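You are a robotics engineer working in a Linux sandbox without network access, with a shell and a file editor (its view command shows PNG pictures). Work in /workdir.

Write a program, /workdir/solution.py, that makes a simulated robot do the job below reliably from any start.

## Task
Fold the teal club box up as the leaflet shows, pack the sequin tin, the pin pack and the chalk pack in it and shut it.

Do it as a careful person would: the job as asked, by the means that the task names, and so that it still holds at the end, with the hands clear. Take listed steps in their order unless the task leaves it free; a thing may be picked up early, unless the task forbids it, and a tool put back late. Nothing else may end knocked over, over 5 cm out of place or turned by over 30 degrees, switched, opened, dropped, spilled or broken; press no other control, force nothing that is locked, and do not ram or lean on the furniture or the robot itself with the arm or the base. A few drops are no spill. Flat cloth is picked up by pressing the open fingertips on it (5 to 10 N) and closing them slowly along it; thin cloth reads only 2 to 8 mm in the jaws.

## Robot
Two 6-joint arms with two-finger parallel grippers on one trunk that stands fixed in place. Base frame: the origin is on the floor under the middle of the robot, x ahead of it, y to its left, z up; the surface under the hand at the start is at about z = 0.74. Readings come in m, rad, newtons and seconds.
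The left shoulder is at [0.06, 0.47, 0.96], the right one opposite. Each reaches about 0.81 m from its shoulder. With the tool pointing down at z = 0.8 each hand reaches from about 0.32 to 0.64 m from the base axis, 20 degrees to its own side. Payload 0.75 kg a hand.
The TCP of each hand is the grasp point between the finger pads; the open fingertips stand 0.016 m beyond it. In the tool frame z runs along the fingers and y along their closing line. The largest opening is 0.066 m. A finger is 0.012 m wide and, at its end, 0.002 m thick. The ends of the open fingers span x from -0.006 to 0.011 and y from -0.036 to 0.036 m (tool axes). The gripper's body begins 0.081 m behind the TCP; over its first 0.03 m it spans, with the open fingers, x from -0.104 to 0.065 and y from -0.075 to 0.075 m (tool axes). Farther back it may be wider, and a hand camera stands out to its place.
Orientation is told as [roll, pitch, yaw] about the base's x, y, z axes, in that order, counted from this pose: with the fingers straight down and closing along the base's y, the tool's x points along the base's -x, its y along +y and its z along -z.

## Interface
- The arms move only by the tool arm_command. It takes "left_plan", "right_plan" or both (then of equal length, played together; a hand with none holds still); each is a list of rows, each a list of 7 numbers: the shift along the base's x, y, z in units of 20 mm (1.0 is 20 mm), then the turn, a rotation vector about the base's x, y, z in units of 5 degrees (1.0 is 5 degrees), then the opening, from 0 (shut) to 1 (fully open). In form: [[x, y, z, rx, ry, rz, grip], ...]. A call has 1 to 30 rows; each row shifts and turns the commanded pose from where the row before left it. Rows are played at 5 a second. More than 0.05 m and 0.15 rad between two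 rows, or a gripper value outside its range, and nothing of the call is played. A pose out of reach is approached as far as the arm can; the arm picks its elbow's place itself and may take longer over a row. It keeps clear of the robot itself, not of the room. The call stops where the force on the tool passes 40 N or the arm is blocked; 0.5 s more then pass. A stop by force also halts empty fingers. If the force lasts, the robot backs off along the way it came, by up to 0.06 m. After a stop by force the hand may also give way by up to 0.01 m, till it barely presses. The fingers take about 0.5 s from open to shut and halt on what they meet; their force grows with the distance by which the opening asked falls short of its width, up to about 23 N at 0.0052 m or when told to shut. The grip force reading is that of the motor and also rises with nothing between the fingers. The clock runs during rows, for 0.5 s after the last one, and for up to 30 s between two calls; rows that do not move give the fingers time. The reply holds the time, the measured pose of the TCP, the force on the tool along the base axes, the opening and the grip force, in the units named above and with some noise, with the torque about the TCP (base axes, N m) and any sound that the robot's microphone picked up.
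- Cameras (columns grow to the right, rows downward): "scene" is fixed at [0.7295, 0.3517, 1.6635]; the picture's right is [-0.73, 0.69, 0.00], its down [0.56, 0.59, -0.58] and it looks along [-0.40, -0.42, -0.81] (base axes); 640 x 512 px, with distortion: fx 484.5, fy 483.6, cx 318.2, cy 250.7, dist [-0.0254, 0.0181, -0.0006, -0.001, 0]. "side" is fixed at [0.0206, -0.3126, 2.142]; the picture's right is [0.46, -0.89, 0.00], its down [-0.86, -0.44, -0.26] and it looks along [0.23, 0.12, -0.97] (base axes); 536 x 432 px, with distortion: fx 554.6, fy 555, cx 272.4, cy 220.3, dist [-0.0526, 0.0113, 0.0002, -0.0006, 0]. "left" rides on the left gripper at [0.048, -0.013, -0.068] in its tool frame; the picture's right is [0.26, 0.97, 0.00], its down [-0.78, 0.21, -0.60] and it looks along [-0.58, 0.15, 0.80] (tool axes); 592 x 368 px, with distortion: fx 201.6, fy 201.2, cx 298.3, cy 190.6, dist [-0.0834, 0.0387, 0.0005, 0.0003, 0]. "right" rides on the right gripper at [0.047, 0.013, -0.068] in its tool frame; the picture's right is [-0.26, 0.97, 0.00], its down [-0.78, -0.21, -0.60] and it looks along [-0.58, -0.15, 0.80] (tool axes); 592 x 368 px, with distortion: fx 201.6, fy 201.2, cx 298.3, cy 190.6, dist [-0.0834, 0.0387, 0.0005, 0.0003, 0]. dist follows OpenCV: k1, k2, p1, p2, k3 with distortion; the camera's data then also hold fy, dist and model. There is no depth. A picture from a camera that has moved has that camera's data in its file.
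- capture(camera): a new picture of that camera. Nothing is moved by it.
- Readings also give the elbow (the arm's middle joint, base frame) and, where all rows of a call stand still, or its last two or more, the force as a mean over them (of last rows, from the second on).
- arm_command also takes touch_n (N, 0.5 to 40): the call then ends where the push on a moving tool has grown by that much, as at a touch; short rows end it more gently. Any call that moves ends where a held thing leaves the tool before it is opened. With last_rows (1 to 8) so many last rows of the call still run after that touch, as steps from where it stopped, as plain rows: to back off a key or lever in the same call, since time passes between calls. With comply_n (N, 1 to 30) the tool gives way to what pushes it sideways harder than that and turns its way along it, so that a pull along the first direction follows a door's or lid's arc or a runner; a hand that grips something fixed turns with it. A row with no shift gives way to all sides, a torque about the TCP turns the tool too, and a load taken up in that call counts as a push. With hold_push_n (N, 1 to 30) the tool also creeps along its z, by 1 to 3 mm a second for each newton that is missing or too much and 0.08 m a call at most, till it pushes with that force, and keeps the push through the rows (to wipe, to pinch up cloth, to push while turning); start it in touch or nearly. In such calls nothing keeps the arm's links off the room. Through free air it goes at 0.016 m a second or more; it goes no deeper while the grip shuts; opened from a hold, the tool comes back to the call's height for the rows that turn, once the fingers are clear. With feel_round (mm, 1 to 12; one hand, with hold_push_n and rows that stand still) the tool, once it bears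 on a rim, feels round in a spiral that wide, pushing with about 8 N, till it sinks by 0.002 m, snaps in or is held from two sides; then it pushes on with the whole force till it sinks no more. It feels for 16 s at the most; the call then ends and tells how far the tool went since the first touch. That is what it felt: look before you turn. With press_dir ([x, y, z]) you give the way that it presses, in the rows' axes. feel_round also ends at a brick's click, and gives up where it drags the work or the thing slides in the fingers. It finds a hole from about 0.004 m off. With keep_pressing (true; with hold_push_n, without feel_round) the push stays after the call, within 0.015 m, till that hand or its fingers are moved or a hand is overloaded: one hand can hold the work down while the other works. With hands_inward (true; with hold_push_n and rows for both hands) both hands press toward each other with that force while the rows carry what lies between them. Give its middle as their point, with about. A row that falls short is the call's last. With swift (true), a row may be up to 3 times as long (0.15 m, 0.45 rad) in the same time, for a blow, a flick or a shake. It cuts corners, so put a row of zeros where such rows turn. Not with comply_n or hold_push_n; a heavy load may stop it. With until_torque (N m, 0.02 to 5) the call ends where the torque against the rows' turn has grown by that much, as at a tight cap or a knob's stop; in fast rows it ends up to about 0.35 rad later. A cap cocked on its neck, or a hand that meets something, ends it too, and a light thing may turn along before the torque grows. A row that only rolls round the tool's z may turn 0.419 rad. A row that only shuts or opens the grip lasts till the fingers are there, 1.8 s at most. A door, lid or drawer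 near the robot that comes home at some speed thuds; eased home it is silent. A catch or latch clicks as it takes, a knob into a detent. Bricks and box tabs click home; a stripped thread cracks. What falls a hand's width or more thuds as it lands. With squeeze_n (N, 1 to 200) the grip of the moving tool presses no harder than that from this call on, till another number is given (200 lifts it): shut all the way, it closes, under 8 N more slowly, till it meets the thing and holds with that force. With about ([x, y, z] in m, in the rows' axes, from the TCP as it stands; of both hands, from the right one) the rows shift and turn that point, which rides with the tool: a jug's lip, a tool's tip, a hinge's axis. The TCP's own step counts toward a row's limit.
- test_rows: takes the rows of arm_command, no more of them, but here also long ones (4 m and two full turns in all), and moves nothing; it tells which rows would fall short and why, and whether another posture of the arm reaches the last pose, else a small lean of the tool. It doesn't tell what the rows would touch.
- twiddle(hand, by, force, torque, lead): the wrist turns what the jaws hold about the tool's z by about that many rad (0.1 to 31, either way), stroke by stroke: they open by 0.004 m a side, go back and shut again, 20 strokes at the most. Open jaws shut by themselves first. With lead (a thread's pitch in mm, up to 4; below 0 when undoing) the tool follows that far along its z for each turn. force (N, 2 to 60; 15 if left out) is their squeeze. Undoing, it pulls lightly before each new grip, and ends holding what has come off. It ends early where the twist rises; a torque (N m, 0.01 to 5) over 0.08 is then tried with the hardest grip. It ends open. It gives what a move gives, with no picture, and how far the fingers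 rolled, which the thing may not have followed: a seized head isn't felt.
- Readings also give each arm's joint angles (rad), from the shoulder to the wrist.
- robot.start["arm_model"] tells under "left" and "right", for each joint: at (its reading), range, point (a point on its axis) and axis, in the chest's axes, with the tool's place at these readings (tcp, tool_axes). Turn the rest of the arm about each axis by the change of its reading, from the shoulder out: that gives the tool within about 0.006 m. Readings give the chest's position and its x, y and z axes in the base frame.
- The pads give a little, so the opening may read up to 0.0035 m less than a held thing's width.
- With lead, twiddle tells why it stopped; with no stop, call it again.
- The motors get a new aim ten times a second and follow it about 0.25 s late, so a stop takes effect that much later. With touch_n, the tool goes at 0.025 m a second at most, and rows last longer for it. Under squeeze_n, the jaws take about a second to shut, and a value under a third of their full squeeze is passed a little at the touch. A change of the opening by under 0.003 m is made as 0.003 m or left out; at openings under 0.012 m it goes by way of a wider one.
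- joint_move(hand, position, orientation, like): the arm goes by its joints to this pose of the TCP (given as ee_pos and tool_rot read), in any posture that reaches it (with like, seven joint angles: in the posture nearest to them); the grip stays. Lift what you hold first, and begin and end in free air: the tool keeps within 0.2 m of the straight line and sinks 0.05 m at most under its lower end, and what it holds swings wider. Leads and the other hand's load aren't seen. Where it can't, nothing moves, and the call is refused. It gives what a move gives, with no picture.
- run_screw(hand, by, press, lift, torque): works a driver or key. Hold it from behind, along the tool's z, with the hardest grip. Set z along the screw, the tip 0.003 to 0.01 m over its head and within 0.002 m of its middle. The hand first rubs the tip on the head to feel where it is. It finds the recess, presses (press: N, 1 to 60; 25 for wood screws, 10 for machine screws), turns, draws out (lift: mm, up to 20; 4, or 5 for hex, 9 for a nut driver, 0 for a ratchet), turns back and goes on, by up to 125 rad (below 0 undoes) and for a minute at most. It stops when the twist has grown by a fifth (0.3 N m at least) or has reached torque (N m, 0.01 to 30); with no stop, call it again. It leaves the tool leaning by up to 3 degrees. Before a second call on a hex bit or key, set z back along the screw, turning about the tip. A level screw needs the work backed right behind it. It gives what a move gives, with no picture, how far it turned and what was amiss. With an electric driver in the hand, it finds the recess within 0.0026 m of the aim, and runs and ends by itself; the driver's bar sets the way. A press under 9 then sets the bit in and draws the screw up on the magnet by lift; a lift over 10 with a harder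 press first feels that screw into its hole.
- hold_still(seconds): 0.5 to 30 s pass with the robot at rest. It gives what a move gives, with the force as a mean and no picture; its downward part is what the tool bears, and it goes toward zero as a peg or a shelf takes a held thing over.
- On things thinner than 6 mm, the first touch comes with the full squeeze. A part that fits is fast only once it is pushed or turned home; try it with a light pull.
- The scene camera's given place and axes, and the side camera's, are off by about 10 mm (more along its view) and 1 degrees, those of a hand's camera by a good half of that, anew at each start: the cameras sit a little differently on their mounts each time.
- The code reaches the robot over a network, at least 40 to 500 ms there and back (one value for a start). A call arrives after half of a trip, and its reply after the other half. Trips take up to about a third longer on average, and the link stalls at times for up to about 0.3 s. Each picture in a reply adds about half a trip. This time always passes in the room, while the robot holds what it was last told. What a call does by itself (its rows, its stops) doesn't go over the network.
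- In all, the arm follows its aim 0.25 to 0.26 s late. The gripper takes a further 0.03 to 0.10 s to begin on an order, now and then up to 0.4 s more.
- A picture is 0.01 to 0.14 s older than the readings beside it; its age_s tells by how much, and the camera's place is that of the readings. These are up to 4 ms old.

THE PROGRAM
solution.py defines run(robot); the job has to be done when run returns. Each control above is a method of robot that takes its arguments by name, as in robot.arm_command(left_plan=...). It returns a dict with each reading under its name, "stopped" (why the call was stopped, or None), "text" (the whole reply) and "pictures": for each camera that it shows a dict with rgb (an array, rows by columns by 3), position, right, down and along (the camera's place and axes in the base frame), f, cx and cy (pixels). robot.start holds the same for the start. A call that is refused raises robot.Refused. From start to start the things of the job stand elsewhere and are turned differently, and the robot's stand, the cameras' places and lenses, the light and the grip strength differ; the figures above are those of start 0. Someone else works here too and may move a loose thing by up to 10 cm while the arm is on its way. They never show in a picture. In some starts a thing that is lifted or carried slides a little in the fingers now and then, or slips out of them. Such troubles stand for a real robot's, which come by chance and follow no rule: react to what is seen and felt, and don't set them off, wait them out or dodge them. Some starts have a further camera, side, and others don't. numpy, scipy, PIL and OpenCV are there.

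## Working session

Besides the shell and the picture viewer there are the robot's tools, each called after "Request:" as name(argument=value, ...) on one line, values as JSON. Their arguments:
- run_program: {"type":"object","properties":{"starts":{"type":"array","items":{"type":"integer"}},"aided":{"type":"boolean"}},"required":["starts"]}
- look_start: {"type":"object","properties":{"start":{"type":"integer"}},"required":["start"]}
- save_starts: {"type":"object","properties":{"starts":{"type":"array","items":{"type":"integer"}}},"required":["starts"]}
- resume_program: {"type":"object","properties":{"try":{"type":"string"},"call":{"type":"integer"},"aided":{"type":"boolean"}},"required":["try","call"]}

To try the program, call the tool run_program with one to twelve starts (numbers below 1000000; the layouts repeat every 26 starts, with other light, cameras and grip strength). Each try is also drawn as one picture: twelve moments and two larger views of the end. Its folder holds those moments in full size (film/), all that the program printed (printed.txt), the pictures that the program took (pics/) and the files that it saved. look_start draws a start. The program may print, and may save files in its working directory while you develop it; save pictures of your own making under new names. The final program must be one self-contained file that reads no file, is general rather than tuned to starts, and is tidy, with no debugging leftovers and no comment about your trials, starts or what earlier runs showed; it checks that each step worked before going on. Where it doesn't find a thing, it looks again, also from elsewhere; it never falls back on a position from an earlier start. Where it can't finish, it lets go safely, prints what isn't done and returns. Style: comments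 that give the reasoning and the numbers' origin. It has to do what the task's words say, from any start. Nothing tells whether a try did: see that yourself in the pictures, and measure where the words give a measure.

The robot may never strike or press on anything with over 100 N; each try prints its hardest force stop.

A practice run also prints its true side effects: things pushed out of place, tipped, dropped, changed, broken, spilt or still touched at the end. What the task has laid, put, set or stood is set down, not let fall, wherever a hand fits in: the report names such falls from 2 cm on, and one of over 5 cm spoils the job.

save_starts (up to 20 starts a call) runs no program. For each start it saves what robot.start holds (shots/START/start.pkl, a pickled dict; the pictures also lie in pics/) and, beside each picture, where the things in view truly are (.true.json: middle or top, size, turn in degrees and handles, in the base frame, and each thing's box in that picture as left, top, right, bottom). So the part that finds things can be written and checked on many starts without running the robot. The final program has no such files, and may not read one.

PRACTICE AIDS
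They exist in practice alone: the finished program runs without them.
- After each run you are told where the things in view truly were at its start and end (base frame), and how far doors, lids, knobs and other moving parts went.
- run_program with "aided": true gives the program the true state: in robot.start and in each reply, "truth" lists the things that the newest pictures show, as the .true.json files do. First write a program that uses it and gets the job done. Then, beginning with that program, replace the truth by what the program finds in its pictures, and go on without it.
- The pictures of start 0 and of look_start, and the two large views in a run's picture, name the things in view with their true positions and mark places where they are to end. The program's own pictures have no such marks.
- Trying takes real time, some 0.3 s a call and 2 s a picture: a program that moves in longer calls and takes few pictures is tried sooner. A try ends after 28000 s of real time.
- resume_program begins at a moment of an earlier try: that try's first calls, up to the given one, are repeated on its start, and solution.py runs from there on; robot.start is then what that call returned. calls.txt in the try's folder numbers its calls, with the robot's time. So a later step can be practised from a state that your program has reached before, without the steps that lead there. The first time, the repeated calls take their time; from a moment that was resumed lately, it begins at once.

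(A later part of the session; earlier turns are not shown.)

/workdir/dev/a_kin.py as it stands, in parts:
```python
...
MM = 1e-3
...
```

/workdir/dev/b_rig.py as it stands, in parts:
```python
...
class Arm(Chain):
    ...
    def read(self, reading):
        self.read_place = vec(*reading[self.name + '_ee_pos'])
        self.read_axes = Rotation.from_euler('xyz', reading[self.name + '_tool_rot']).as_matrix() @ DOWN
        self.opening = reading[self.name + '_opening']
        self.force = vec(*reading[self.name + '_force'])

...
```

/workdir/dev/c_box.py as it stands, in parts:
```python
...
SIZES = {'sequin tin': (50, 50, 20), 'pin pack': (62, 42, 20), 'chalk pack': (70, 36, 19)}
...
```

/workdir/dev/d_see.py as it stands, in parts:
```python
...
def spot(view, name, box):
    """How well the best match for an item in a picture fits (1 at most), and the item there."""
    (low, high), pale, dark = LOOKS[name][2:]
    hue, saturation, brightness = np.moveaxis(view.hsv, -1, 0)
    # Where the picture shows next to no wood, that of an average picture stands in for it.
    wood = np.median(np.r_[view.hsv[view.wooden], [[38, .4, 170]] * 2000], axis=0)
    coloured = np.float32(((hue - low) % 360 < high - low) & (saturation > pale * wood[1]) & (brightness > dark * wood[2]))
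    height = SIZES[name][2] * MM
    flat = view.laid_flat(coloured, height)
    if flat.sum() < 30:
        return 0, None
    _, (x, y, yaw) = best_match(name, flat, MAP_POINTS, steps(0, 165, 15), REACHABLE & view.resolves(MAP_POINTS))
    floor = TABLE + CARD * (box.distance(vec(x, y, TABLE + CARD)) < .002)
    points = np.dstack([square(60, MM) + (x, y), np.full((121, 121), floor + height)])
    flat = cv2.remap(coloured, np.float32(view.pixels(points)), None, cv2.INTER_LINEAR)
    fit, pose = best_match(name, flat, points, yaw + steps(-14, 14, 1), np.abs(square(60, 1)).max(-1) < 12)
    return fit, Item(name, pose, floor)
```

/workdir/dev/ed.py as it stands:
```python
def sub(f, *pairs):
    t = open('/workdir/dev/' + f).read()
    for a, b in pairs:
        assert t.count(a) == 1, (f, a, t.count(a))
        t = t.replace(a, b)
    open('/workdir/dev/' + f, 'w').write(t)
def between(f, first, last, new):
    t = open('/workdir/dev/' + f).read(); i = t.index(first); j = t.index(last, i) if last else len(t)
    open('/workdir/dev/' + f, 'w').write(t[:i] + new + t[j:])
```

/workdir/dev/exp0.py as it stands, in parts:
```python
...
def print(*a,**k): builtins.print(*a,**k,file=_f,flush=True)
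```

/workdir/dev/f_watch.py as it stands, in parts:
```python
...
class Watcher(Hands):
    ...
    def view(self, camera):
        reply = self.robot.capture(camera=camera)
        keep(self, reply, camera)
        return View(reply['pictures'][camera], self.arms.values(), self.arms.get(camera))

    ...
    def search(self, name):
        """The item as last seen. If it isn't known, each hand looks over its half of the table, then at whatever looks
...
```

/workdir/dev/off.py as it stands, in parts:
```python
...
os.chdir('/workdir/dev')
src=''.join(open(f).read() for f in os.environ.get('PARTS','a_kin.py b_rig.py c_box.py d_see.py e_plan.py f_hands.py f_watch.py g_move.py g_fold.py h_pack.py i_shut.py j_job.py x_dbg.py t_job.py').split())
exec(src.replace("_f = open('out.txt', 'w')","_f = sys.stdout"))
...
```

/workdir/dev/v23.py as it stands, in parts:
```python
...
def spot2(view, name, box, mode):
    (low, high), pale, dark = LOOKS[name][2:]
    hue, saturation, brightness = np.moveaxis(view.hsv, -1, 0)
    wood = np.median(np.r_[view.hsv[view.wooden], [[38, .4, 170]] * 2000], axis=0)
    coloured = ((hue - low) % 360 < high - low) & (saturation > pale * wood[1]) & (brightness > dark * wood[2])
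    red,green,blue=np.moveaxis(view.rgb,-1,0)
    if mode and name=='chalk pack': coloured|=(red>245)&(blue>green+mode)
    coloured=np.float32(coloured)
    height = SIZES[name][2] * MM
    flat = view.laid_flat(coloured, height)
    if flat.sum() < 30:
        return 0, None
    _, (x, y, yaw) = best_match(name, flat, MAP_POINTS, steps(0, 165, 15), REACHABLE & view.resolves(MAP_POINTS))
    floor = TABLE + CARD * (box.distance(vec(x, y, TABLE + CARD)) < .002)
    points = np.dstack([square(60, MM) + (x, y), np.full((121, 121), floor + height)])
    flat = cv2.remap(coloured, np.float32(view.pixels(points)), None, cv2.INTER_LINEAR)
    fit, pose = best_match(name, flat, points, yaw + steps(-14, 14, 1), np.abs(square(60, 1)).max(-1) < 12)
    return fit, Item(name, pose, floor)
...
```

View /tmp/m.jpg

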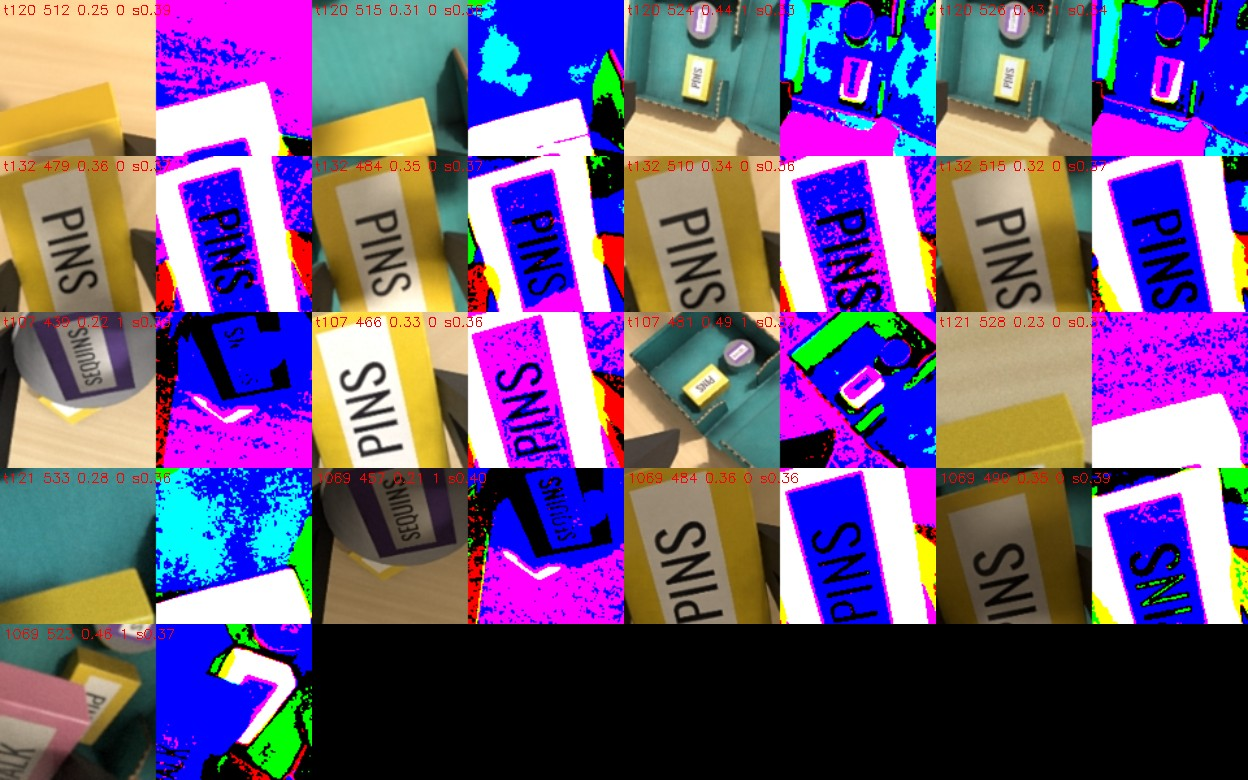

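```bash
cd /workdir/dev; python3 - <<'EOF'
from ed import *
sub('d_see.py',"""    coloured = np.float32(((hue - low) % 360 < high - low) & (saturation > pale * wood[1]) & (brightness > dark * wood[2]))
    height = SIZES[name][2] * MM
""","""    coloured = ((hue - low) % 360 < high - low) & (saturation > pale * wood[1]) & (brightness > dark * wood[2])
    if name == 'chalk pack':
        # Strong light burns pink out to nearly white. It still has more blue than green, unlike the label and the wood.
        red, green, blue = np.moveaxis(view.rgb, -1, 0)
        coloured |= (red > 245) & (blue > green + 5)
    coloured, height = np.float32(coloured), SIZES[name][2] * MM
""")
EOF
cat g_fold.py
```

```text
# ---------------------------------------------------------------- folding

CREASE_TORQUE = 1.3     # N m that it takes to turn a crease, for each metre of its length
PRY = 16                # N against a cut edge: a lift by friction needs thrice the crease's 4 N, and the joints take up some
# The angles at which the creases come to rest after each piece of work.
TILTED, RAISED = {'back': 16, 'lid': 0}, {'back': 36, 'lid': 5}
LOCKED = {'front': 90, 'top': 82, 'inner': 98, 'right side': 89, 'left side': 89, 'right front ear': 90, 'left front ear': 90}


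def crease_force(box, crease, point):
    """The push square to the card with which a fingertip at that point keeps a crease turning."""
    parent, spot, away, _ = PANELS[crease]
    length = np.ptp(OUTLINES[crease] @ away[::-1])
    lever = np.cross(np.cross(box.away(crease), box.inward(crease)), point - box.at(parent, *spot))
    return lever * CREASE_TORQUE * length / (lever @ lever)


def prying_ways(box, crease, edge, top, push, held=None):
    """A flat panel leaves no gap for a finger. So the fingertip pushes against its cut edge and lifts it by friction.
    The push goes toward the place where the blank is held, or the blank would turn about that."""
    foot, out = box.at(*edge, -1.5), box.away(crease)
    aside = ZERO if held is None else ((held - foot) / ((foot - held) @ out) + out) * vec(1, 1, 0)
    down = Way(box, foot + out * .008 + UP * .06, FULL_OPENING).by(-UP * .055)
    touch = down.onward().by(-UP * .005, force=-UP * 4, rows=2).to(foot, -out * 4 - UP * 4, step=.003)
    for forward, downward, rows in (7, 4, 2), (7, 11, 3), (push, 11, 2), (push, 4, 3):
        touch.to(force=(aside - out) * forward - UP * downward, rows=rows)
    lift = touch.onward()
    for angle in steps(0, top, top / 14):
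        bent = box.changed({crease: angle})
        point = bent.at(*edge, -1.5)
        lift.to(point, crease_force(bent, crease, point) * min(1, .6 + angle / 10) + (aside - bent.away(crease)) * push, box=bent)
    lift.to(rows=3)
    off = lift.onward().by(bent.away(crease) * .008, force=ZERO, rows=3)
    return [down, touch, lift, off.to(foot + out * .008 + UP * (point - foot)[2])]


def sweeping_way(box, crease, edge, top, tilt):
    """The pad goes under a raised edge and carries it round; past upright the fingertip presses on the card's face."""
    rest, out = box.state[crease], box.changed({crease: 0}).away(crease)
    rim, down = box.at(*edge, -1.5), leaning(-out, tilt)
    under = min(rim[2] - TABLE - MM, .014)
    way = Way(box, rim + out * .01 + UP * .015, FULL_OPENING).to(rim + out * .008 + down * under, step=.008)
    way.to(rim + down * under, step=.003)
    for angle in steps(rest, top, 4.5):
        bent = box.changed({crease: angle})
        rim = bent.at(*edge, -1.5)
        point = rim + (down if angle < 90 - tilt else -bent.away(crease)) * np.interp(angle, [50, 80], [under, .014])
        turning = crease_force(bent, crease, rim if angle < 90 - tilt else point)
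        way.to(point, turning - bent.away(crease) * norm(turning) * np.interp(angle, [20, 60], [1.5, 0]), box=bent)
    return way


def easing_way(way, rest, crease, away=UP * .04):
    """Back along a sweep till the crease is at rest, so that the panel doesn't snap back, and then up."""
    back = way.onward()
    for box, point in list(zip(way.boxes, way.points))[::-3]:
        if box.state[crease] > rest - 25:
            back.to(point, ZERO, box=box, step=.02)
    return back.by(away, step=.02)


def ear_ways(box, ear, top, grip=None):
    """A fingertip goes round an ear's upright crease and back. It pushes low down and far out, and sinks all the while:
    higher up, or rising, it would turn the side wall instead. The way stands back by as much as the grip's finger
    sticks out toward the ear."""
    _, (x, y), _, _ = PANELS[ear]
    rest = box.state[ear]

    def tip(angle, height):
        bent = box.changed({ear: angle})
        point = bent.at(ear, np.sign(x) * 95, y + np.sign(y) * np.interp(angle, [30, 90], [42, 37]), -1.5)
        if grip:
            point = point - bent.inward(ear) * (FINGER_CORNERS * vec(1, grip.finger, 1) @ grip.axes.T @ bent.inward(ear)).max()
        return vec(*point[:2], TABLE + height)

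    def opening(angle):
        # The other finger has to come down inside the ear, however far out that stands.
        return np.interp(angle, [-20, 30], [FULL_OPENING, .04])

    way = Way(box, tip(rest - 30, .09), opening(rest - 15)).by(-UP * .04, step=.015).to(tip(rest - 15, .016))
    for angle in steps(rest - 8, top, 8):
        point, bent = tip(angle, np.interp(angle, [70, top], [.016, .012])), box.changed({ear: angle})
        way.to(point, crease_force(bent, ear, point) * (angle > rest), opening(angle), box.changed({ear: max(angle, rest)}))
    back = way.onward()
    for angle in steps(top, 50, 20)[1:]:
        back.to(tip(angle, np.interp(angle, [80, top], [.007, .012])), ZERO, box=box.changed({ear: max(angle, 80)}), step=.02)
    return [way, back.by(UP * .08, step=.02)]


def rolled(box, angle):
    """The box with its front wall upright and the inner wall turned over it by that angle, on its two creases."""
    top = min(angle * .6, 90)
    return box.changed({'front': 89, 'top': top, 'inner': angle - top})


def rolling_way(box):
    """The leading fingertip pushes the front wall upright and turns the inner wall over and down, while the other one
    comes down outside the front wall. It begins close to the two creases, where its lever on the lower one is a third
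    longer than on the upper one: if the upper one took all the turn, the tabs would stay too high for their slots."""
    def tip(bent):
        return bent.at('inner', 0, np.interp(bent.state['top'] + bent.state['inner'], [75, 115], [-153, -165]), -1.5)

    along, forward, _ = box.axes.T
    rest = box.state['top'] + box.state['inner']
    uprights = [box.changed({'front': angle}) for angle in steps(box.state['front'] - 8, 88, 5)]
    if rest < 45:
        way = Way(box, tip(box) - forward * .035 + UP * .05, .05).by(-UP * .05)
        for bent in uprights:
            way.to(tip(bent), crease_force(bent, 'front', tip(bent)) * (bent.state['front'] > box.state['front']), box=bent)
    else:
        # An inner wall that has been rolled before would curl up under that push. So the hand tilts, and the outer
        # fingertip pushes on the front wall itself.
        def leading(bent, tilt):
            return bent.at('front', 0, -119, -1.5) + spin(along * rad(tilt)) @ forward * np.interp(tilt, [0, 42], [.036, .064])

        way, rest = Way(box, leading(box, 42) - forward * .022 + UP * .06, .064, turn=along * rad(42)).by(-UP * .06), 125
        for bent in uprights:
            way.to(leading(bent, 42), forward * 5 * (bent.state['front'] > box.state['front']), box=bent)
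        for tilt in steps(42, 0, 6):
            way.to(leading(bent, tilt), forward * 3, np.interp(tilt, [0, 42], [.036, .064]), turn=along * rad(tilt))
    outside = rolled(box, 0).at('front', 0, -110, -1.5)
    for angle in steps(rest, 148, 7):
        bent = rolled(box, angle)
        force = crease_force(bent, 'inner', tip(bent)) * (UP if angle > 90 else .75)
        way.to(tip(bent), force, np.interp(angle, [105, 125], [.05, (tip(bent) - outside) @ forward + .004]), bent)
    return way.to(vec(*way.points[-1][:2], TABLE + .012), ZERO, step=.004)


def straddling_way(box):
    """The open jaws come down round the double wall where that already stands."""
    return Way(box, box.at('base', 0, -51, 80), .044).by(-UP * .0695)


def tilting_ways(box, wall, y, top):
    """The jaws take a side wall and tilt the tray up about the back wall's crease, while that wall is held flat. They come
    back to where the crease will rest, and once the wall has been let go they set the tray down."""
    def turn_on(way, bent, push):
        point = bent.at(wall, *spot)
        way.to(point, -crease_force(bent, 'back', point) * push, box=bent, turn=turn_between(box.frame('base')[0], bent.frame('base')[0]))

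    spot = PANELS[wall][2][0] * 112, y
    down = Way(box, box.at(wall, *spot) + UP * .07, .03).to(box.at(wall, *spot))
    tilt = down.onward().to(opening=0., rows=4)
    for angle in steps(box.state['back'], top, 3)[1:]:
        turn_on(tilt, box.changed({'back': angle, 'lid': 0, 'rocked': 1}), 1)
    ease = tilt.onward()
    for angle in steps(top, top * .45, 5)[1:]:
        turn_on(ease, tilt.boxes[-1].changed({'back': angle}), 0)
    lower = ease.onward()
    for share in steps(1, 0, .15)[1:]:
        turn_on(lower, ease.boxes[-1].rocked_to(share), 0)
    return [down, tilt, ease, lower.to(rows=2).to(opening=.03, rows=4).by(UP * .07, step=.02)]


def far_end(box):
    """The panel and the y on the blank at which the lid ends: the flap's rim till that has been folded."""
    return ('flap', 322) if box.state['flap'] < 25 else ('lid', 284)


def raising_way(box, x):
    """The pad goes under the lid's raised far end and carries it up; the hand tilts over with it. The pad keeps its depth,
    since the rim would jam if it had to slide up it. The lid's own crease gives by some 15 degrees meanwhile."""
    (panel, y), out, way = far_end(box), box.axes[:, 1], None
    under = min(box.at(panel, x, y)[2] - TABLE - .002, .026)
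    for angle in steps(box.state['back'], 92, 3):
        bent = box.changed({'back': angle, 'lid': max(box.state['lid'], min((angle - box.state['back']) * .7, 10 + angle * .1))})
        tilt, rim = np.interp(angle, [10, 80], [35, 50]), bent.at(panel, x, y, -1.5)
        steep = lid_turn(bent) > 90 - tilt
        point = rim + (-bent.away(panel) if steep else leaning(-out, tilt)) * under
        if not way:
            way = Way(box, point + out * .05 + UP * .05, FULL_OPENING).to(point + out * .03).to(point, step=.005)
        way.to(point, crease_force(bent, 'back', point if steep else rim), box=bent, turn=-box.axes[:, 0] * rad(tilt - 35))
    return way


class Folder(Mover):

    def fold(self, stage, least, step, expected, failure, also=lambda: True):
        """Repeats a step till the creases stay at their least angles. The box is brought to that stage's pose for it, more
        exactly with each setback."""
        def brought_step():
            slack = self.setbacks ** -.5 if self.setbacks else 2.5 if stage == self.stage else 1
            self.bring(self.stage_pose(stage) + self.nudge, slack)
            self.stage = stage
            try:
                step()
            except OutOfReach:
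                self.nudge = self.nudge / 2
                raise
        self.nudge = vec(0, 0, 0)
        self.until(lambda: also() and all(self.box.state[crease] >= angle for crease, angle in least.items()),
                   brought_step, expected, failure, 7)

    def stroke(self, crease, edges, spots, top, pried=None, push=PRY, press=0, dwell=4):
        """Strokes a panel up to the top angle by one of the edges, with the other hand on one of the spots. There the
        fingertip presses on by so many newtons and dwells for so many seconds: a crease sets better for being held."""
        box = pressed(self.box, spots[0][0])
        tilt, pried, push = 8, pried or crease, push + 2 * min(self.setbacks, 2)
        out, workers, edge_of = box.changed({crease: 0}).away(crease), [], {}
        flat = box.at(*edges[0], -1.5)[2] < box.changed({pried: 0, crease: 0}).at(*edges[0], -1.5)[2] + .005
        for edge in edges:
            sweep = sweeping_way(box.changed({pried: 14}) if flat else box, crease, edge, top, tilt)
            ways = prying_ways(box, pried, edge, 40, push) * int(flat) + [sweep, easing_way(sweep, top * .6, crease)]
            for arm in self.arms.values():
                workers += rated(pad_grips(arm, out, tilt), ways, self.obstacles())
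            edge_of |= {grip: edge for grip in workers if grip.ways is ways}

        def fit(worker, holder):
            # A push that is out of line with the hold needs friction that is then missing for the lift.
            line = worker.ways[0].points[0] - holder.ways[0].points[-1]
            return -(np.cross(line, out)[2] / (line @ out) / .22) ** 2
        worker, holder = self.pair_up(workers, spots, fit)
        sweep, ease = worker.ways[-2:]
        self.approach(worker)
        shift = ZERO
        if flat:
            shift = self.pry(worker, prying_ways(box, pried, edge_of[worker], 40, push, holder.ways[0].points[-1]), out)
        self.follow(worker, sweep.to(force=sweep.forces[-1] + unit(sweep.forces[-1]) * press, rows=3), shift)
        self.take(self.robot.hold_still(seconds=dwell))
        say(self, 'dwell', worker, [crease])
        self.follow(worker, ease, shift)
        self.box = box.changed({crease: .62 * (top - 10)})

    def pry(self, grip, ways, out):
        """Pries an edge up and returns how far from its expected place the fingertip found it."""
        down, touch, lift, off = ways
        self.follow(grip, down)
        miss = self.follow(grip, touch)
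        say(self, 'touch', grip)
        if miss[2] < -.003:
            # No table here, so its edge may be what the fingertip met. For another try the card shall stick out over it.
            miss[2], self.nudge, self.stage = 0, self.nudge * .5 - vec(.016, 0, 0), None
        shift = out * (miss @ out) + UP * miss[2]
        if norm(shift) > .015 or self.follow(grip, lift, shift) @ out < -.012:
            raise Trouble('the fingertip slipped over the edge')
        say(self, 'lift', grip)
        self.follow(grip, off, shift)
        return shift

    def fold_side(self, side):
        """Near 148 degrees the ears bear on the blank. A harder press would bend them back, so a long dwell does the rest."""
        wall, sign = side + ' side', 1 if side == 'right' else -1
        edges = [(wall, 134.5 * sign, y) for y in (-55, -28, 0, 28, 55)]
        spots = [('base', x * sign, y) for x in (-45, -10) for y in (-50, -25, 0, 25, 50)]
        self.fold('sides', {wall: 81}, lambda: self.stroke(wall, edges, spots, 154, press=6, dwell=16),
                  {wall: 88, side + ' front ear': -15, side + ' back ear': -15}, f'the {wall} does not stay up')

    def square_side(self, side):
        """Pushes a side wall in till its ears stop it. Friction in the crease leaves it wherever other work has pushed
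        it out to, up to some 15 degrees."""
        wall, sign, workers = side + ' side', 1 if side == 'right' else -1, []
        out = self.box.axes[:, 0] * sign
        for y in (-45, 0, 45):
            first, last = (self.box.changed({wall: angle}).at(wall, sign * 124, y, -1.5)
                           for angle in (self.box.state[wall] - 15, 93))
            push = Way(self.box, first + UP * .05, .03).by(-UP * .05).to(last, -out * 4, step=.004).to(rows=2)
            back = push.onward().to(first, ZERO, step=.004).by(UP * .05, step=.02)
            for arm in self.arms.values():
                workers += rated(pad_grips(arm, out, 8, range(-40, 41, 10)), [push, back], self.obstacles())
        worker, _ = self.pair_up(workers, [('base', x, y) for x in (-35, 0, 35) for y in (-30, 10, 50)])
        self.approach(worker)
        for way in worker.ways:
            self.follow(worker, way)
            say(self, 'square', worker, [wall])

    def push_ear(self, ear, top):
        box, workers = self.box, []
        ways = ear_ways(box, ear, top)
        across, along = (unit(box.changed({ear: angle}).inward(ear) * vec(1, 1, 0)) for angle in (0, 90))
        for arm in self.arms.values():
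            grips = [Grip(arm, tool_axes(leaning(across, 13) + along * np.tan(rad(lean)), -(across + along * .4) * finger),
                          finger, -abs(lean - 32) * .012) for lean in (0, 10, 20, 32, 40, 46) for finger in (1, -1)]
            workers += rated(grips, ways, self.obstacles())
        spots = [('base', x, y) for x in (-35, 0, 35) for y in (-45, 0, 45)] + [('back', 0, 105), ('front', 0, -105)]
        worker, _ = self.pair_up(workers, spots, lambda _, grip: -(norm(grip.ways[0].points[-1] - ways[0].points[-1]) / .25) ** 2)
        worker.ways = ear_ways(box, ear, top, worker)
        self.approach(worker)
        self.follow(worker, worker.ways[0])
        self.take(self.robot.hold_still(seconds=2))
        say(self, 'ear', worker, [ear, PANELS[ear][0]])
        self.follow(worker, worker.ways[1])
        self.box = box.changed({ear: .62 * (top - 10)})

    def fold_ear(self, ear):
        """A back ear that sprang outward would push the back wall open. A front ear is better left a little outward: the
        front wall will carry it in, and the inner wall has to come down inside it."""
        top, rest, least = (160, 93, 86) if 'back' in ear else (144, 80, 68)
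        self.fold('front', {ear: least}, lambda: self.push_ear(ear, top), {ear: rest, PANELS[ear][0]: 75},
                  f'the {ear} does not stay in')

    def pinch_front(self, ways):
        """Gets the jaws round the front wall and the inner wall, shuts them, and returns where it felt the two to be."""
        box, forward = self.box, self.box.axes[:, 1]
        worker, _ = self.pair_up(rated(pad_grips(self.front_hand, forward, 0), ways, self.obstacles()), BEHIND_FRONT)
        arm, middle = worker.arm, Grip(worker.arm, worker.axes)
        self.approach(worker)
        for way in ways:
            self.follow(worker, way)
            say(self, 'roll', worker, ['front', 'top', 'inner'])
        self.jaws(arm, 0)
        # The tabs meet the floor 20 degrees short of their slots, and wedge there unless the hand lifts a little.
        for lift, pull in (3, 0), (6, 0), (8, 10), (8, 20):
            self.follow(middle, Way(box, middle.tip()).to(force=UP * lift - forward * pull, rows=3).to(rows=4))
            say(self, 'pinched %.1f' % (arm.opening * 1e3), middle, ['front', 'top', 'inner'])
            if arm.opening < 3 * CARD + .002:
                break
        if abs(arm.opening - 3 * CARD) > .003:
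            raise Trouble('the inner wall does not close on the front wall')
        # Let go now, the inner wall would spring off the slots. So the inner finger alone holds it to the ears and drags
        # it down, till the tabs are in the slots or at least caught in their mouths.
        drag = Way(box, worker.tip()).to(force=-forward * 17, rows=3).to(opening=.02, rows=3)
        self.follow(worker, drag.to(force=-forward * 17 - UP * 20, rows=6).to(rows=3))
        say(self, 'dragged', worker, ['front', 'top', 'inner'])
        wall = worker.tip() - forward * 1.5 * CARD
        off = Way(box, middle.tip(), .02, drag.forces[-1]).to(force=ZERO, rows=3)
        # The jaws open wide before they rise, or a wall that springs open would wedge in them and lift the box.
        off.to(wall + UP * .003, opening=.024, rows=2).to(opening=FULL_OPENING, rows=4)
        self.follow(middle, off.by(UP * .07, step=.02))
        say(self, 'left', middle, ['front', 'top', 'inner'])
        self.box = rolled(box, 180)
        return vec(*wall[:2], TABLE + .052)

    def press_front(self, top, clicks):
        """Presses on the double wall's top till the microphone has heard that many clicks. The fingertips lie across it if
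        they can, so as to bear on its highest part, over the inner wall. The other hand stays where it is: till the tabs
        are in their slots, a jolt would make the wall spring open."""
        (along, forward, _), arm, holder = self.box.axes.T, self.front_hand, self.lid_hand
        spot = top + forward * .0025
        down = Way(self.box, spot + UP * .04).to(spot + UP * .006).to(spot, rows=2)
        grips = [Grip(arm, tool_axes(leaning(along, lean), along * way), 0, -abs(lean) * .02)
                 for lean in (-20, -10, 0, 10, 20) for way in (1, -1)] + [Grip(arm, arm.pose(arm.q)[1], 0, -2)]
        grips = rated(grips, [down, down.onward().to(force=-UP * 27)], self.obstacles())
        for grip in grips:
            grip.merit += crowding(arm_gap(holder.balls(holder.q, 0), grip.swept)) - .2 * norm(grip.path(down).q[0] - arm.q)
        presser = best(grips, 'the top of the front wall')
        log('presser', len(grips), presser.merit, presser.bias)
        self.approach(presser)
        self.settle(arm, 1.5 * MM)
        self.follow(presser, down)
        for force in 16, 22, 27:
            if self.clicks < clicks:
                down = down.onward().to(force=-UP * force, rows=3).to(rows=3)
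                self.follow(presser, down)
                say(self, 'pressed %d' % force, presser, ['front', 'top', 'inner'])
        self.follow(presser, down.onward().by(UP * .002, force=ZERO, rows=2).by(UP * .04))

    def fold_front(self):
        def stands():
            return self.box.state['front'] > 80

        def lock():
            if stands():
                top = self.pinch_front([straddling_way(self.box)])
            else:
                # With the sides leaning out, the ears slip inside the inner wall and jam it.
                low = [side for side in ('right', 'left') if self.box.state[side + ' side'] < 87]
                for side in low:
                    self.square_side(side)
                if low:
                    self.look({side + ' side': 87 for side in low})
                top = self.pinch_front([rolling_way(self.box)])
            if self.clicks < both_tabs:
                self.press_front(top, both_tabs)
        both_tabs = self.clicks + 2
        # A harder push than 12 N on its edge would buckle the inner wall at its own crease.
        self.fold('front', {'front': 30}, lambda: self.stroke('front', [('inner', 0, -182.5)], BEHIND_FRONT, 100, 'top', 12),
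                  {'front': 51, 'top': 9, 'inner': 0}, 'the front wall does not stay up')
        self.fold('front', {}, lock, LOCKED, 'the front wall is not locked', lambda: stands() and self.clicks >= both_tabs)
        self.box = self.box.changed(LOCKED)

    def fold_wing(self, side):
        """A wing has to come to rest a little past upright, or it will land on the side wall when the lid is shut."""
        wing, sign = side + ' wing', 1 if side == 'right' else -1
        edges = [(wing, 121 * sign, y) for y in (190, 210, 230, 250)]
        spots = [('lid', x * sign, y) for x in (-45, -10, 15) for y in (165, 190, 215, 240)]
        self.fold('lid', {wing: 84}, lambda: self.stroke(wing, edges, spots, 152), {wing: 92}, f'the {wing} does not stay up')

    def fold_flap(self):
        """The lid has no catch. The flap is creased only so far that it will press on the front wall from inside and
        hold the lid shut by friction."""
        edges = [('flap', x, 322) for x in (-40, -20, 0, 20, 40)]
        spots = [('lid', x, y) for x in (-60, -40, -20, 0, 20, 40, 60) for y in (165, 185)]
        self.fold('lid', {'flap': 48}, lambda: self.stroke('flap', edges, spots, 112), {'flap': 64}, 'the flap does not stay up')

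    def tilt_tray(self):
        box, workers = pressed(self.box, 'back'), []
        for wall, y, top in product(('right side', 'left side'), (-15, 5, 25), (48, 42)):
            grips = wall_grips(self.front_hand, self.box.axes[:, 0], range(-45, 46, 5))
            for grip in grips:
                grip.bias = (top - 48) * .08
            workers += rated(grips, tilting_ways(box, wall, y, top), self.obstacles())
        worker, holder = self.pair_up(workers, [('back', x, 112) for x in (-15, 0, 15)], meanwhile=[
            self.box.changed({'back': 48, 'lid': 0, 'rocked': 1})])
        down, tilt, ease, lower = worker.ways
        self.approach(worker)
        self.follow(worker, down)
        self.settle(worker.arm, 1.5 * MM)
        self.follow(worker, tilt)
        self.take(self.robot.hold_still(seconds=6))
        say(self, 'tilt', worker, ['back', 'lid', 'left side', 'right side'])
        self.follow(worker, ease)
        self.let_go(holder.arm)
        self.box = ease.boxes[-1]
        self.park(holder.arm)
        self.follow(worker, lower)
        self.box = lower.boxes[-1].changed(TILTED)

    def lift_lid(self):
        self.stand_up()
        out, workers = self.box.axes[:, 1], []
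        for x in (-12, 0, 12):
            sweep = raising_way(self.box, x)
            ways = [sweep, easing_way(sweep, 50, 'back', out * .06)]
            workers += rated(pad_grips(self.lid_hand, out, 35), ways, self.obstacles())
        worker, _ = self.pair_up(workers, BEFORE_BACK)
        sweep, ease = worker.ways
        self.approach(worker)
        self.follow(worker, sweep)
        self.take(self.robot.hold_still(seconds=4))
        say(self, 'back', worker, ['back', 'lid'])
        self.follow(worker, ease)
        self.box = self.box.changed(RAISED)

    def lid_height(self):
        return self.box.rocked_to(0).at('lid', 0, 284)[2] - TABLE

    def raise_back(self):
        self.fold('lid', {}, self.lift_lid, RAISED, 'the back wall does not stay up', lambda: self.lid_height() > .088)

    def fold_back(self):
        """A push on the flat lid's edge would buckle it, so the tray is tilted first to open a gap for a stroke from below.
        Each is judged by the height of the lid's front crease, which should come to rest at about 55 mm and then at 125 mm."""
        self.fold('lid', {}, self.tilt_tray, TILTED, 'the lid does not come off the table', lambda: self.lid_height() > .022)
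        self.raise_back()Traceback (most recent call last):
  File "<stdin>", line 2, in <module>
  File "/workdir/dev/ed.py", line 3, in sub
    for a, b in pairs:
        ^^^^
ValueError: too many values to unpack (expected 2)
```

```bash
cd /workdir/dev; cat g_move.py j_job.py
```

```text
# ---------------------------------------------------------------- moving the box

# Both hands reach well only into a small patch between them, so the box is moved for each stage of the work. These are
# its poses (x, y, yaw) with the lid to the robot's left; with the lid to its right they are mirrored.
STAGES = {'sides': (.408, -.06, -12), 'front': (.40, -.065, 1), 'lid': (.418, -.135, 6), 'shut': (.40, -.005, 3)}
# Where a hand holds the box for work on the front wall and on the back wall. Far back on the base, a leaning finger
# only gets down in the gap between the two back ears.
BEHIND_FRONT = [('base', x, 30) for x in (-25, 0, 25)] + [('base', 0, 55)]
BEFORE_BACK = [('base', x, y) for x in (-45, -25, 0, 25, 45) for y in (-40, -20, 0)]


class Mover(Watcher):
    stage, setbacks = None, 0

    @property
    def lid_left(self):
        return self.box.axes[1, 1] > 0

    @property
    def lid_hand(self):
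        return self.arms['left' if self.lid_left else 'right']

    @property
    def front_hand(self):
        return self.other(self.lid_hand)

    def stage_pose(self, stage):
        x, y, yaw = STAGES[stage]
        return vec(x, y, yaw) if self.lid_left else vec(x, -y, 180 - yaw)

    def until(self, done, step, expected, failure, tries=4):
        """Does a step and looks, again if need be, till it is done. The step should leave the expected crease angles."""
        self.setbacks = 0
        for _ in range(tries):
            if done():
                return
            try:
                step()
            except Trouble as trouble:
                log('SETBACK', trouble)
                print(f'Looking again, since {trouble}.')
                self.setbacks += 1
                self.withdraw()
            self.look(expected)
        if not done():
            raise Trouble(failure)

    def bring(self, pose, slack=1):
        """Moves the box to within 10 mm and 3.5 degrees of a pose, or so many times that."""
        for _ in range(7):
            change = self.box.change_to(pose)
            if norm(change[:2]) < .01 * slack and abs(change[2]) < 3.5 * slack:
                return
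            walls = [wall for wall in ('right side', 'left side') if self.box.state[wall] > 60]
            for share in 1, .5, .25:
                boxes = self.underway(self.box.pose + change * share)
                grips = self.wall_pinch(boxes, walls) if walls else self.pressing_pair(boxes)
                if grips:
                    break
            else:
                raise Trouble('the hands cannot reach the box to move it')
            self.move_box(grips)
            self.box, slack = boxes[-1], slack * 1.15
            self.look()

    def underway(self, pose):
        """The box at every 8 mm or 2.5 degrees of its way to a pose."""
        change = self.box.change_to(pose)
        return [self.box.changed(dict(zip(POSE, self.box.pose + change * share)))
                for share in steps(0, 1, 1 / max(norm(change[:2]) / .008, abs(change[2]) / 2.5, 4))]

    def wall_pinch(self, boxes, walls):
        """The best grip with which one hand takes a side wall between its jaws and moves the box by it."""
        grips = []
        for wall, y in product(walls, (-35, 0, 35)):
            points = [box.at(wall, PANELS[wall][2][0] * 110, y) for box in boxes]
            down = Way(self.box, points[0] + UP * .07, .03).to(points[0])
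            along = down.onward().to(opening=0., rows=4)
            for box, point in zip(boxes[1:], points[1:]):
                along.to(point, box=box, turn=turn_between(self.box.axes, box.axes))
            up = along.onward().to(rows=2).to(opening=.03, rows=3).by(UP * .07, step=.02)
            for arm in self.arms.values():
                grips += rated(wall_grips(arm, self.box.axes[:, 0], range(-40, 41, 10)), [down, along, up], self.obstacles())
        return sorted(grips, key=lambda grip: grip.merit)[-1:]

    def pressing_pair(self, boxes):
        """The best grips with which both hands press on the flat blank and slide it: a fingertip grips the card better
        than the table does. Spots nearer than 0.34 m are shunned, where the blank may stick out over the table's edge."""
        choices = []
        for arm, rows in (self.front_hand, (-110, -50, 10)), (self.lid_hand, (160, 210, 260)):
            choices.append([])
            for x, y in product((-55, 0, 55), rows):
                points = [box.at('base', x, y, 1.5) for box in boxes]
                down = Way(self.box, points[0] + UP * .07).to(points[0] + UP * .004, step=.015)
                along = down.onward().by(-UP * .004).to(force=-UP * SLIDE, rows=3)
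                for box, point, last in zip(boxes[1:], points[1:], points):
                    along.to(point, (unit(point - last) * TABLE_FRICTION - UP) * SLIDE, box=box)
                up = along.to(rows=2).onward().by(UP * .002, force=ZERO).by(UP * .06, step=.02)
                grips = tip_grips(arm, points[len(points) // 2], TILTS)
                grips = rated(grips, [down, along, up], self.obstacles(), TIPS)
                for grip in sorted(grips, key=lambda grip: grip.merit)[-3:]:
                    grip.merit -= 20 * max(.34 - np.min(points, 0)[0], 0) + abs(x) * .002
                    choices[-1].append(grip)
        most, found = -np.inf, None
        for pair in sorted(product(*choices), key=lambda pair: -pair[0].merit - pair[1].merit):
            merit = pair[0].merit + pair[1].merit
            if merit > most and (merit := merit + crowding(arm_gap(pair[0].swept, pair[1].swept).min())) > most:
                most, found = merit, pair
        log('slide', *map(len, choices), most)
        return found

    def move_box(self, grips):
        self.let_go()
        if len(grips) == 1:
            self.park(self.other(grips[0].arm))
        for grip in grips:
            self.approach(grip)
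        self.confirm(grips[-1].arm)
        for part in range(3):
            if not self.play({grip.arm: grip.path(grip.ways[part])[1:] for grip in grips}):
                raise Trouble('a hand was stopped while it moved the box')
            [say(self, 'move', grip) for grip in grips if part == 1]

    def hold(self, grip):
        if self.holds.get(grip.arm) is not grip:
            self.let_go(grip.arm)
            self.approach(grip)
            held, other = grip.ways[0].boxes[-1], self.other(grip.arm)
            if held.rocked != self.box.rocked and box_gap(other.balls(other.q, other.opening), held).min() < .03:
                self.park(other)
            self.confirm(grip.arm)
            miss = self.follow(grip, grip.ways[0])
            say(self, 'hold', grip.arm)
            self.holds[grip.arm], self.box = grip, held
            if miss[2] > .009:
                raise Trouble('the holding fingertip has not got down onto the card')

    def stand_up(self):
        """Presses the base back onto the table, if the box has stayed on its back wall."""
        for _ in range(3):
            if not self.box.rocked:
                return
            self.hold(best(self.holding_grips(BEFORE_BACK, self.arms.values(), ()), 'the base'))
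            self.look()
        raise Trouble('the box does not stand on its base')

    def pair_up(self, workers, spots, fit=lambda worker, holder: 0, meanwhile=None):
        """Picks one of the working grips, sets the other hand on one of the spots to hold the box, brings the working
        hand to its start, and returns the two grips."""
        meanwhile = meanwhile or workers and [box for way in workers[0].ways for box, *_ in way.samples()][::2]
        holders = self.holding_grips(spots, {self.other(grip.arm) for grip in workers}, meanwhile)
        worker, holder = best_pair(workers, holders, fit)
        self.let_go(worker.arm)
        self.hold(holder)
        return worker, holder


# ---------------------------------------------------------------- the job

class Job(Shutter):

    def fold_box(self):
        """The leaflet's steps in their order: sides, ears, front wall, back wall, and the lid's flap and wings."""
        sides = ('right', 'left') if self.lid_left else ('left', 'right')
        for side in sides:
            self.fold_side(side)
        mark(self, 'sides')
        for end, side in product(('back', 'front'), sides):
            self.fold_ear(f'{side} {end} ear')
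        mark(self, 'ears')
        self.fold_front()
        mark(self, 'front')
        for side in sides:
            self.fold_ear(f'{side} back ear')
        self.fold_back()
        mark(self, 'back')
        self.fold_flap()
        for side in sides:
            self.fold_wing(side)
        mark(self, 'wings')

    def pack_all(self):
        """Packs the items in the task's order, each within 20 mm of its place if that can be done, so as to leave room
        for the next. A second round makes sure that they all lie inside."""
        for name in SIZES:
            with suppress(Trouble):
                self.pack(name, .02)
        for name in SIZES:
            self.pack(name, np.inf)

    def finish(self):
        """Takes the hands away, and makes sure that the lid stays shut by itself."""
        self.park()
        self.take(self.robot.hold_still(seconds=8))
        self.look(SHUT)
        self.shut()
        self.park()


def run(robot):
    job = Job(robot)
    work = [('finding the box', job.survey), ('making room for the box', job.clear_table), ('folding the box', job.fold_box),
            ('packing it', job.pack_all), ('shutting it', job.shut), ('checking that it stays shut', job.finish)]
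    for number, (_, step) in enumerate(work):
        try:
            step()
        except Exception as trouble:    # whatever has gone wrong, no hand may be left pressing on the box
            print(f'Gave up: {trouble}. Not done: {", ".join(name for name, _ in work[number:])}.')
            with suppress(Trouble):
                job.withdraw()
                job.park()
            return
    print('The box is folded, packed and shut.')
```

```bash
cd /workdir/dev; cat ed.py; python3 - <<'EOF'
from ed import *
sub('d_see.py',("""    coloured = np.float32(((hue - low) % 360 < high - low) & (saturation > pale * wood[1]) & (brightness > dark * wood[2]))
    height = SIZES[name][2] * MM
""","""    coloured = ((hue - low) % 360 < high - low) & (saturation > pale * wood[1]) & (brightness > dark * wood[2])
    if name == 'chalk pack':
        # Strong light burns pink out to nearly white. It still has more blue than green, unlike the label and the wood.
        red, green, blue = np.moveaxis(view.rgb, -1, 0)
        coloured |= (red > 245) & (blue > green + 5)
    coloured, height = np.float32(coloured), SIZES[name][2] * MM
"""))
EOF
grep -n "burns" d_see.py; for s in 1075 1074 1082; do echo == $s; grep -n -B4 -A0 "slipped over" ../runs/088_start$s/out.txt | cut -c1-190; done
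```

```text
def sub(f, *pairs):
    t = open('/workdir/dev/' + f).read()
    for a, b in pairs:
        assert t.count(a) == 1, (f, a, t.count(a))
        t = t.replace(a, b)
    open('/workdir/dev/' + f, 'w').write(t)
def between(f, first, last, new):
    t = open('/workdir/dev/' + f).read(); i = t.index(first); j = t.index(last, i) if last else len(t)
    open('/workdir/dev/' + f, 'w').write(t[:i] + new + t[j:])
376:        # Strong light burns pink out to nearly white. It still has more blue than green, unlike the label and the wood.
== 1075
171-pair 10 1919 -2.1 left 0.58 -0.1 16.14
172-confirm 1 52
173-hold 1191s r tip 43.2 149.7 1.8 | miss -0.8 -0.9 -1.2 | F -1 -1 22 | 
174-touch 1212s l tip -130.0 197.2 0.4 | miss -8.4 0.4 0.4 | F -21 11 6 | 
175:SETBACK the fingertip slipped over the edge
--
178-pair 10 1922 -2.07 left 0.55 -0.05 16.1
179-confirm 1 55
180-hold 1251s r tip 43.3 149.9 2.0 | miss -0.1 -0.5 -1.0 | F 2 2 22 | 
181-touch 1265s l tip -129.9 197.7 0.0 | miss -7.5 1.7 0.1 | F -23 11 9 | 
182:SETBACK the fingertip slipped over the edge
--
187-pair 10 1914 -2.08 left 0.56 -0.06 16.12
188-confirm 1 53
189-hold 1308s r tip 45.3 151.1 1.9 | miss 1.0 -0.1 -1.1 | F 2 1 23 |  | box 419.2 -117.2 7.5 36.0
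190-touch 1322s l tip -127.9 201.6 -4.9 | miss -8.5 3.8 -4.8 | F -24 8 2 |  | box 417.4 -117.5 7.6 36.0
191:SETBACK the fingertip slipped over the edge
--
201-pair 9 2015 -2.57 right 0.27 -0.0 17.32
202-confirm 0 72
203-hold 1402s l tip 42.6 222.3 2.2 | miss -1.8 0.9 -0.8 | F -2 1 21 |  | box 403.0 -115.7 7.1 38.0
204-touch 1411s r tip -119.4 172.1 -6.7 | miss 3.0 -5.2 -6.6 | F -20 -9 -1 |  | box 403.5 -120.0 7.0 38.0
205:SETBACK the fingertip slipped over the edge
== 1074
53-pair 14 1434 -0.25 left 0.99 0.6 13.71
54-confirm 0 76
55-hold 328s r tip 44.7 25.0 0.4 | miss -0.8 -2.0 -2.6 | F -0 -1 20 | 
56-touch 340s l tip -132.8 62.9 -6.2 | miss 1.6 8.1 -6.1 | F -17 6 -1 | 
57:SETBACK the fingertip slipped over the edge
--
195-pair 10 1941 -1.92 left 0.55 -0.19 16.27
196-confirm 0 55
197-hold 1297s r tip 44.9 176.3 -0.2 | miss 1.2 -1.2 -3.2 | F 1 2 19 | 
198-touch 1317s l tip -121.2 219.8 -5.3 | miss 1.9 5.8 -5.2 | F -17 5 -1 | 
199:SETBACK the fingertip slipped over the edge
== 1082
56-pair 15 1474 -0.29 left 1.0 0.49 15.08
57-confirm 2 85
58-hold 338s r tip 43.3 17.5 1.8 | miss -0.7 -1.4 -1.3 | F -2 -2 23 | 
59-touch 349s l tip -133.1 56.2 -5.6 | miss 2.1 5.9 -5.6 | F -15 3 1 | 
60:SETBACK the fingertip slipped over the edge
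--
178-pair 11 1937 -2.19 left 0.48 -0.08 15.96
179-confirm 1 40
180-hold 1231s r tip 42.7 145.7 2.5 | miss 0.4 -0.8 -0.5 | F -0 -1 23 | 
181-touch 1252s l tip -121.7 196.0 -4.6 | miss 2.0 4.5 -4.6 | F -16 5 -1 | 
182:SETBACK the fingertip slipped over the edge
```

```bash
cd /workdir/dev; python3 - <<'EOF'
import glob,re
rows=[]
for f in sorted(glob.glob('../runs/08[38]*/out.txt')+glob.glob('../runs/078*/out.txt')):
    L=open(f).read().split('\n')
    for i,l in enumerate(L):
        if l.startswith('touch '):
            m=re.search(r'tip (\S+) (\S+) (\S+) \| miss (\S+) (\S+) (\S+) \| F (\S+) (\S+) (\S+)',l); t=list(map(float,m.groups()))
            if abs(t[0])<110: continue
            sgn=1 if t[0]>0 else -1
            ok=not any('slipped' in x for x in L[i+1:i+3])
            rows.append((round(t[3]*sgn,1),t[5],ok,f.split('/')[2][-8:],round(t[0]),round(t[1])))
rows.sort()
print(len(rows)); print([r[0] for r in rows[::10]]); print(*rows[-14:],sep='\n'); print('fails'); print(*[r for r in rows if not r[2]],sep='\n')
EOF
```

```text
142
[-19.6, -2.1, -1.7, -1.4, -1.2, -0.9, -0.8, -0.5, -0.3, -0.1, 0.3, 0.6, 1.0, 1.7, 8.4]
(1.6, 0.1, True, 'start135', 123, 254)
(1.6, 0.1, True, 'start143', 117, 254)
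(1.7, 1.5, True, 'start137', -116, 248)
(1.9, 0.6, True, 'start135', 138, -54)
(2.0, 0.6, True, 'tart1082', 122, 233)
(2.2, -5.4, True, 'start139', -121, 254)
(2.2, -0.5, True, 'tart1074', 122, 238)
(2.3, 0.8, True, 'tart1058', 124, 251)
(2.3, 1.0, True, 'start138', 119, 253)
(2.4, 0.1, True, 'tart1073', -115, 211)
(2.4, 1.1, True, 'tart1056', 122, 247)
(7.5, 0.1, False, 'tart1075', -130, 198)
(8.4, 0.4, False, 'tart1075', -130, 197)
(8.5, -4.8, False, 'tart1075', -128, 202)
fails
(-19.6, 0.3, False, 'start140', 112, -51)
(-13.9, 0.5, False, 'start140', 118, -55)
(-3.4, -4.5, False, 'start138', -134, 58)
(-3.0, -6.6, False, 'tart1075', -119, 172)
(-3.0, -5.3, False, 'tart1056', -132, 56)
(-2.8, -3.9, False, 'tart1056', -120, 250)
(-2.3, -6.4, False, 'start129', -135, 64)
(-2.3, -4.3, False, 'start135', -118, 254)
(-2.1, -5.6, False, 'tart1082', -133, 56)
(-2.0, -5.2, False, 'start135', -130, 62)
(-2.0, -4.6, False, 'tart1082', -122, 196)
(-1.9, -5.2, False, 'tart1074', -121, 220)
(-1.8, -4.9, False, 'start138', -124, 254)
(-1.8, -4.3, False, 'start129', -123, 255)
(-1.6, -6.1, False, 'tart1074', -133, 63)
(-1.6, -5.4, False, 'tart1057', -120, 252)
(-1.4, -5.7, False, 'tart1057', -133, 58)
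(-1.4, -5.1, False, 'tart1041', -136, 63)
(-0.6, -4.6, False, 'tart1041', -124, 257)
(7.5, 0.1, False, 'tart1075', -130, 198)
(8.4, 0.4, False, 'tart1075', -130, 197)
(8.5, -4.8, False, 'tart1075', -128, 202)
```

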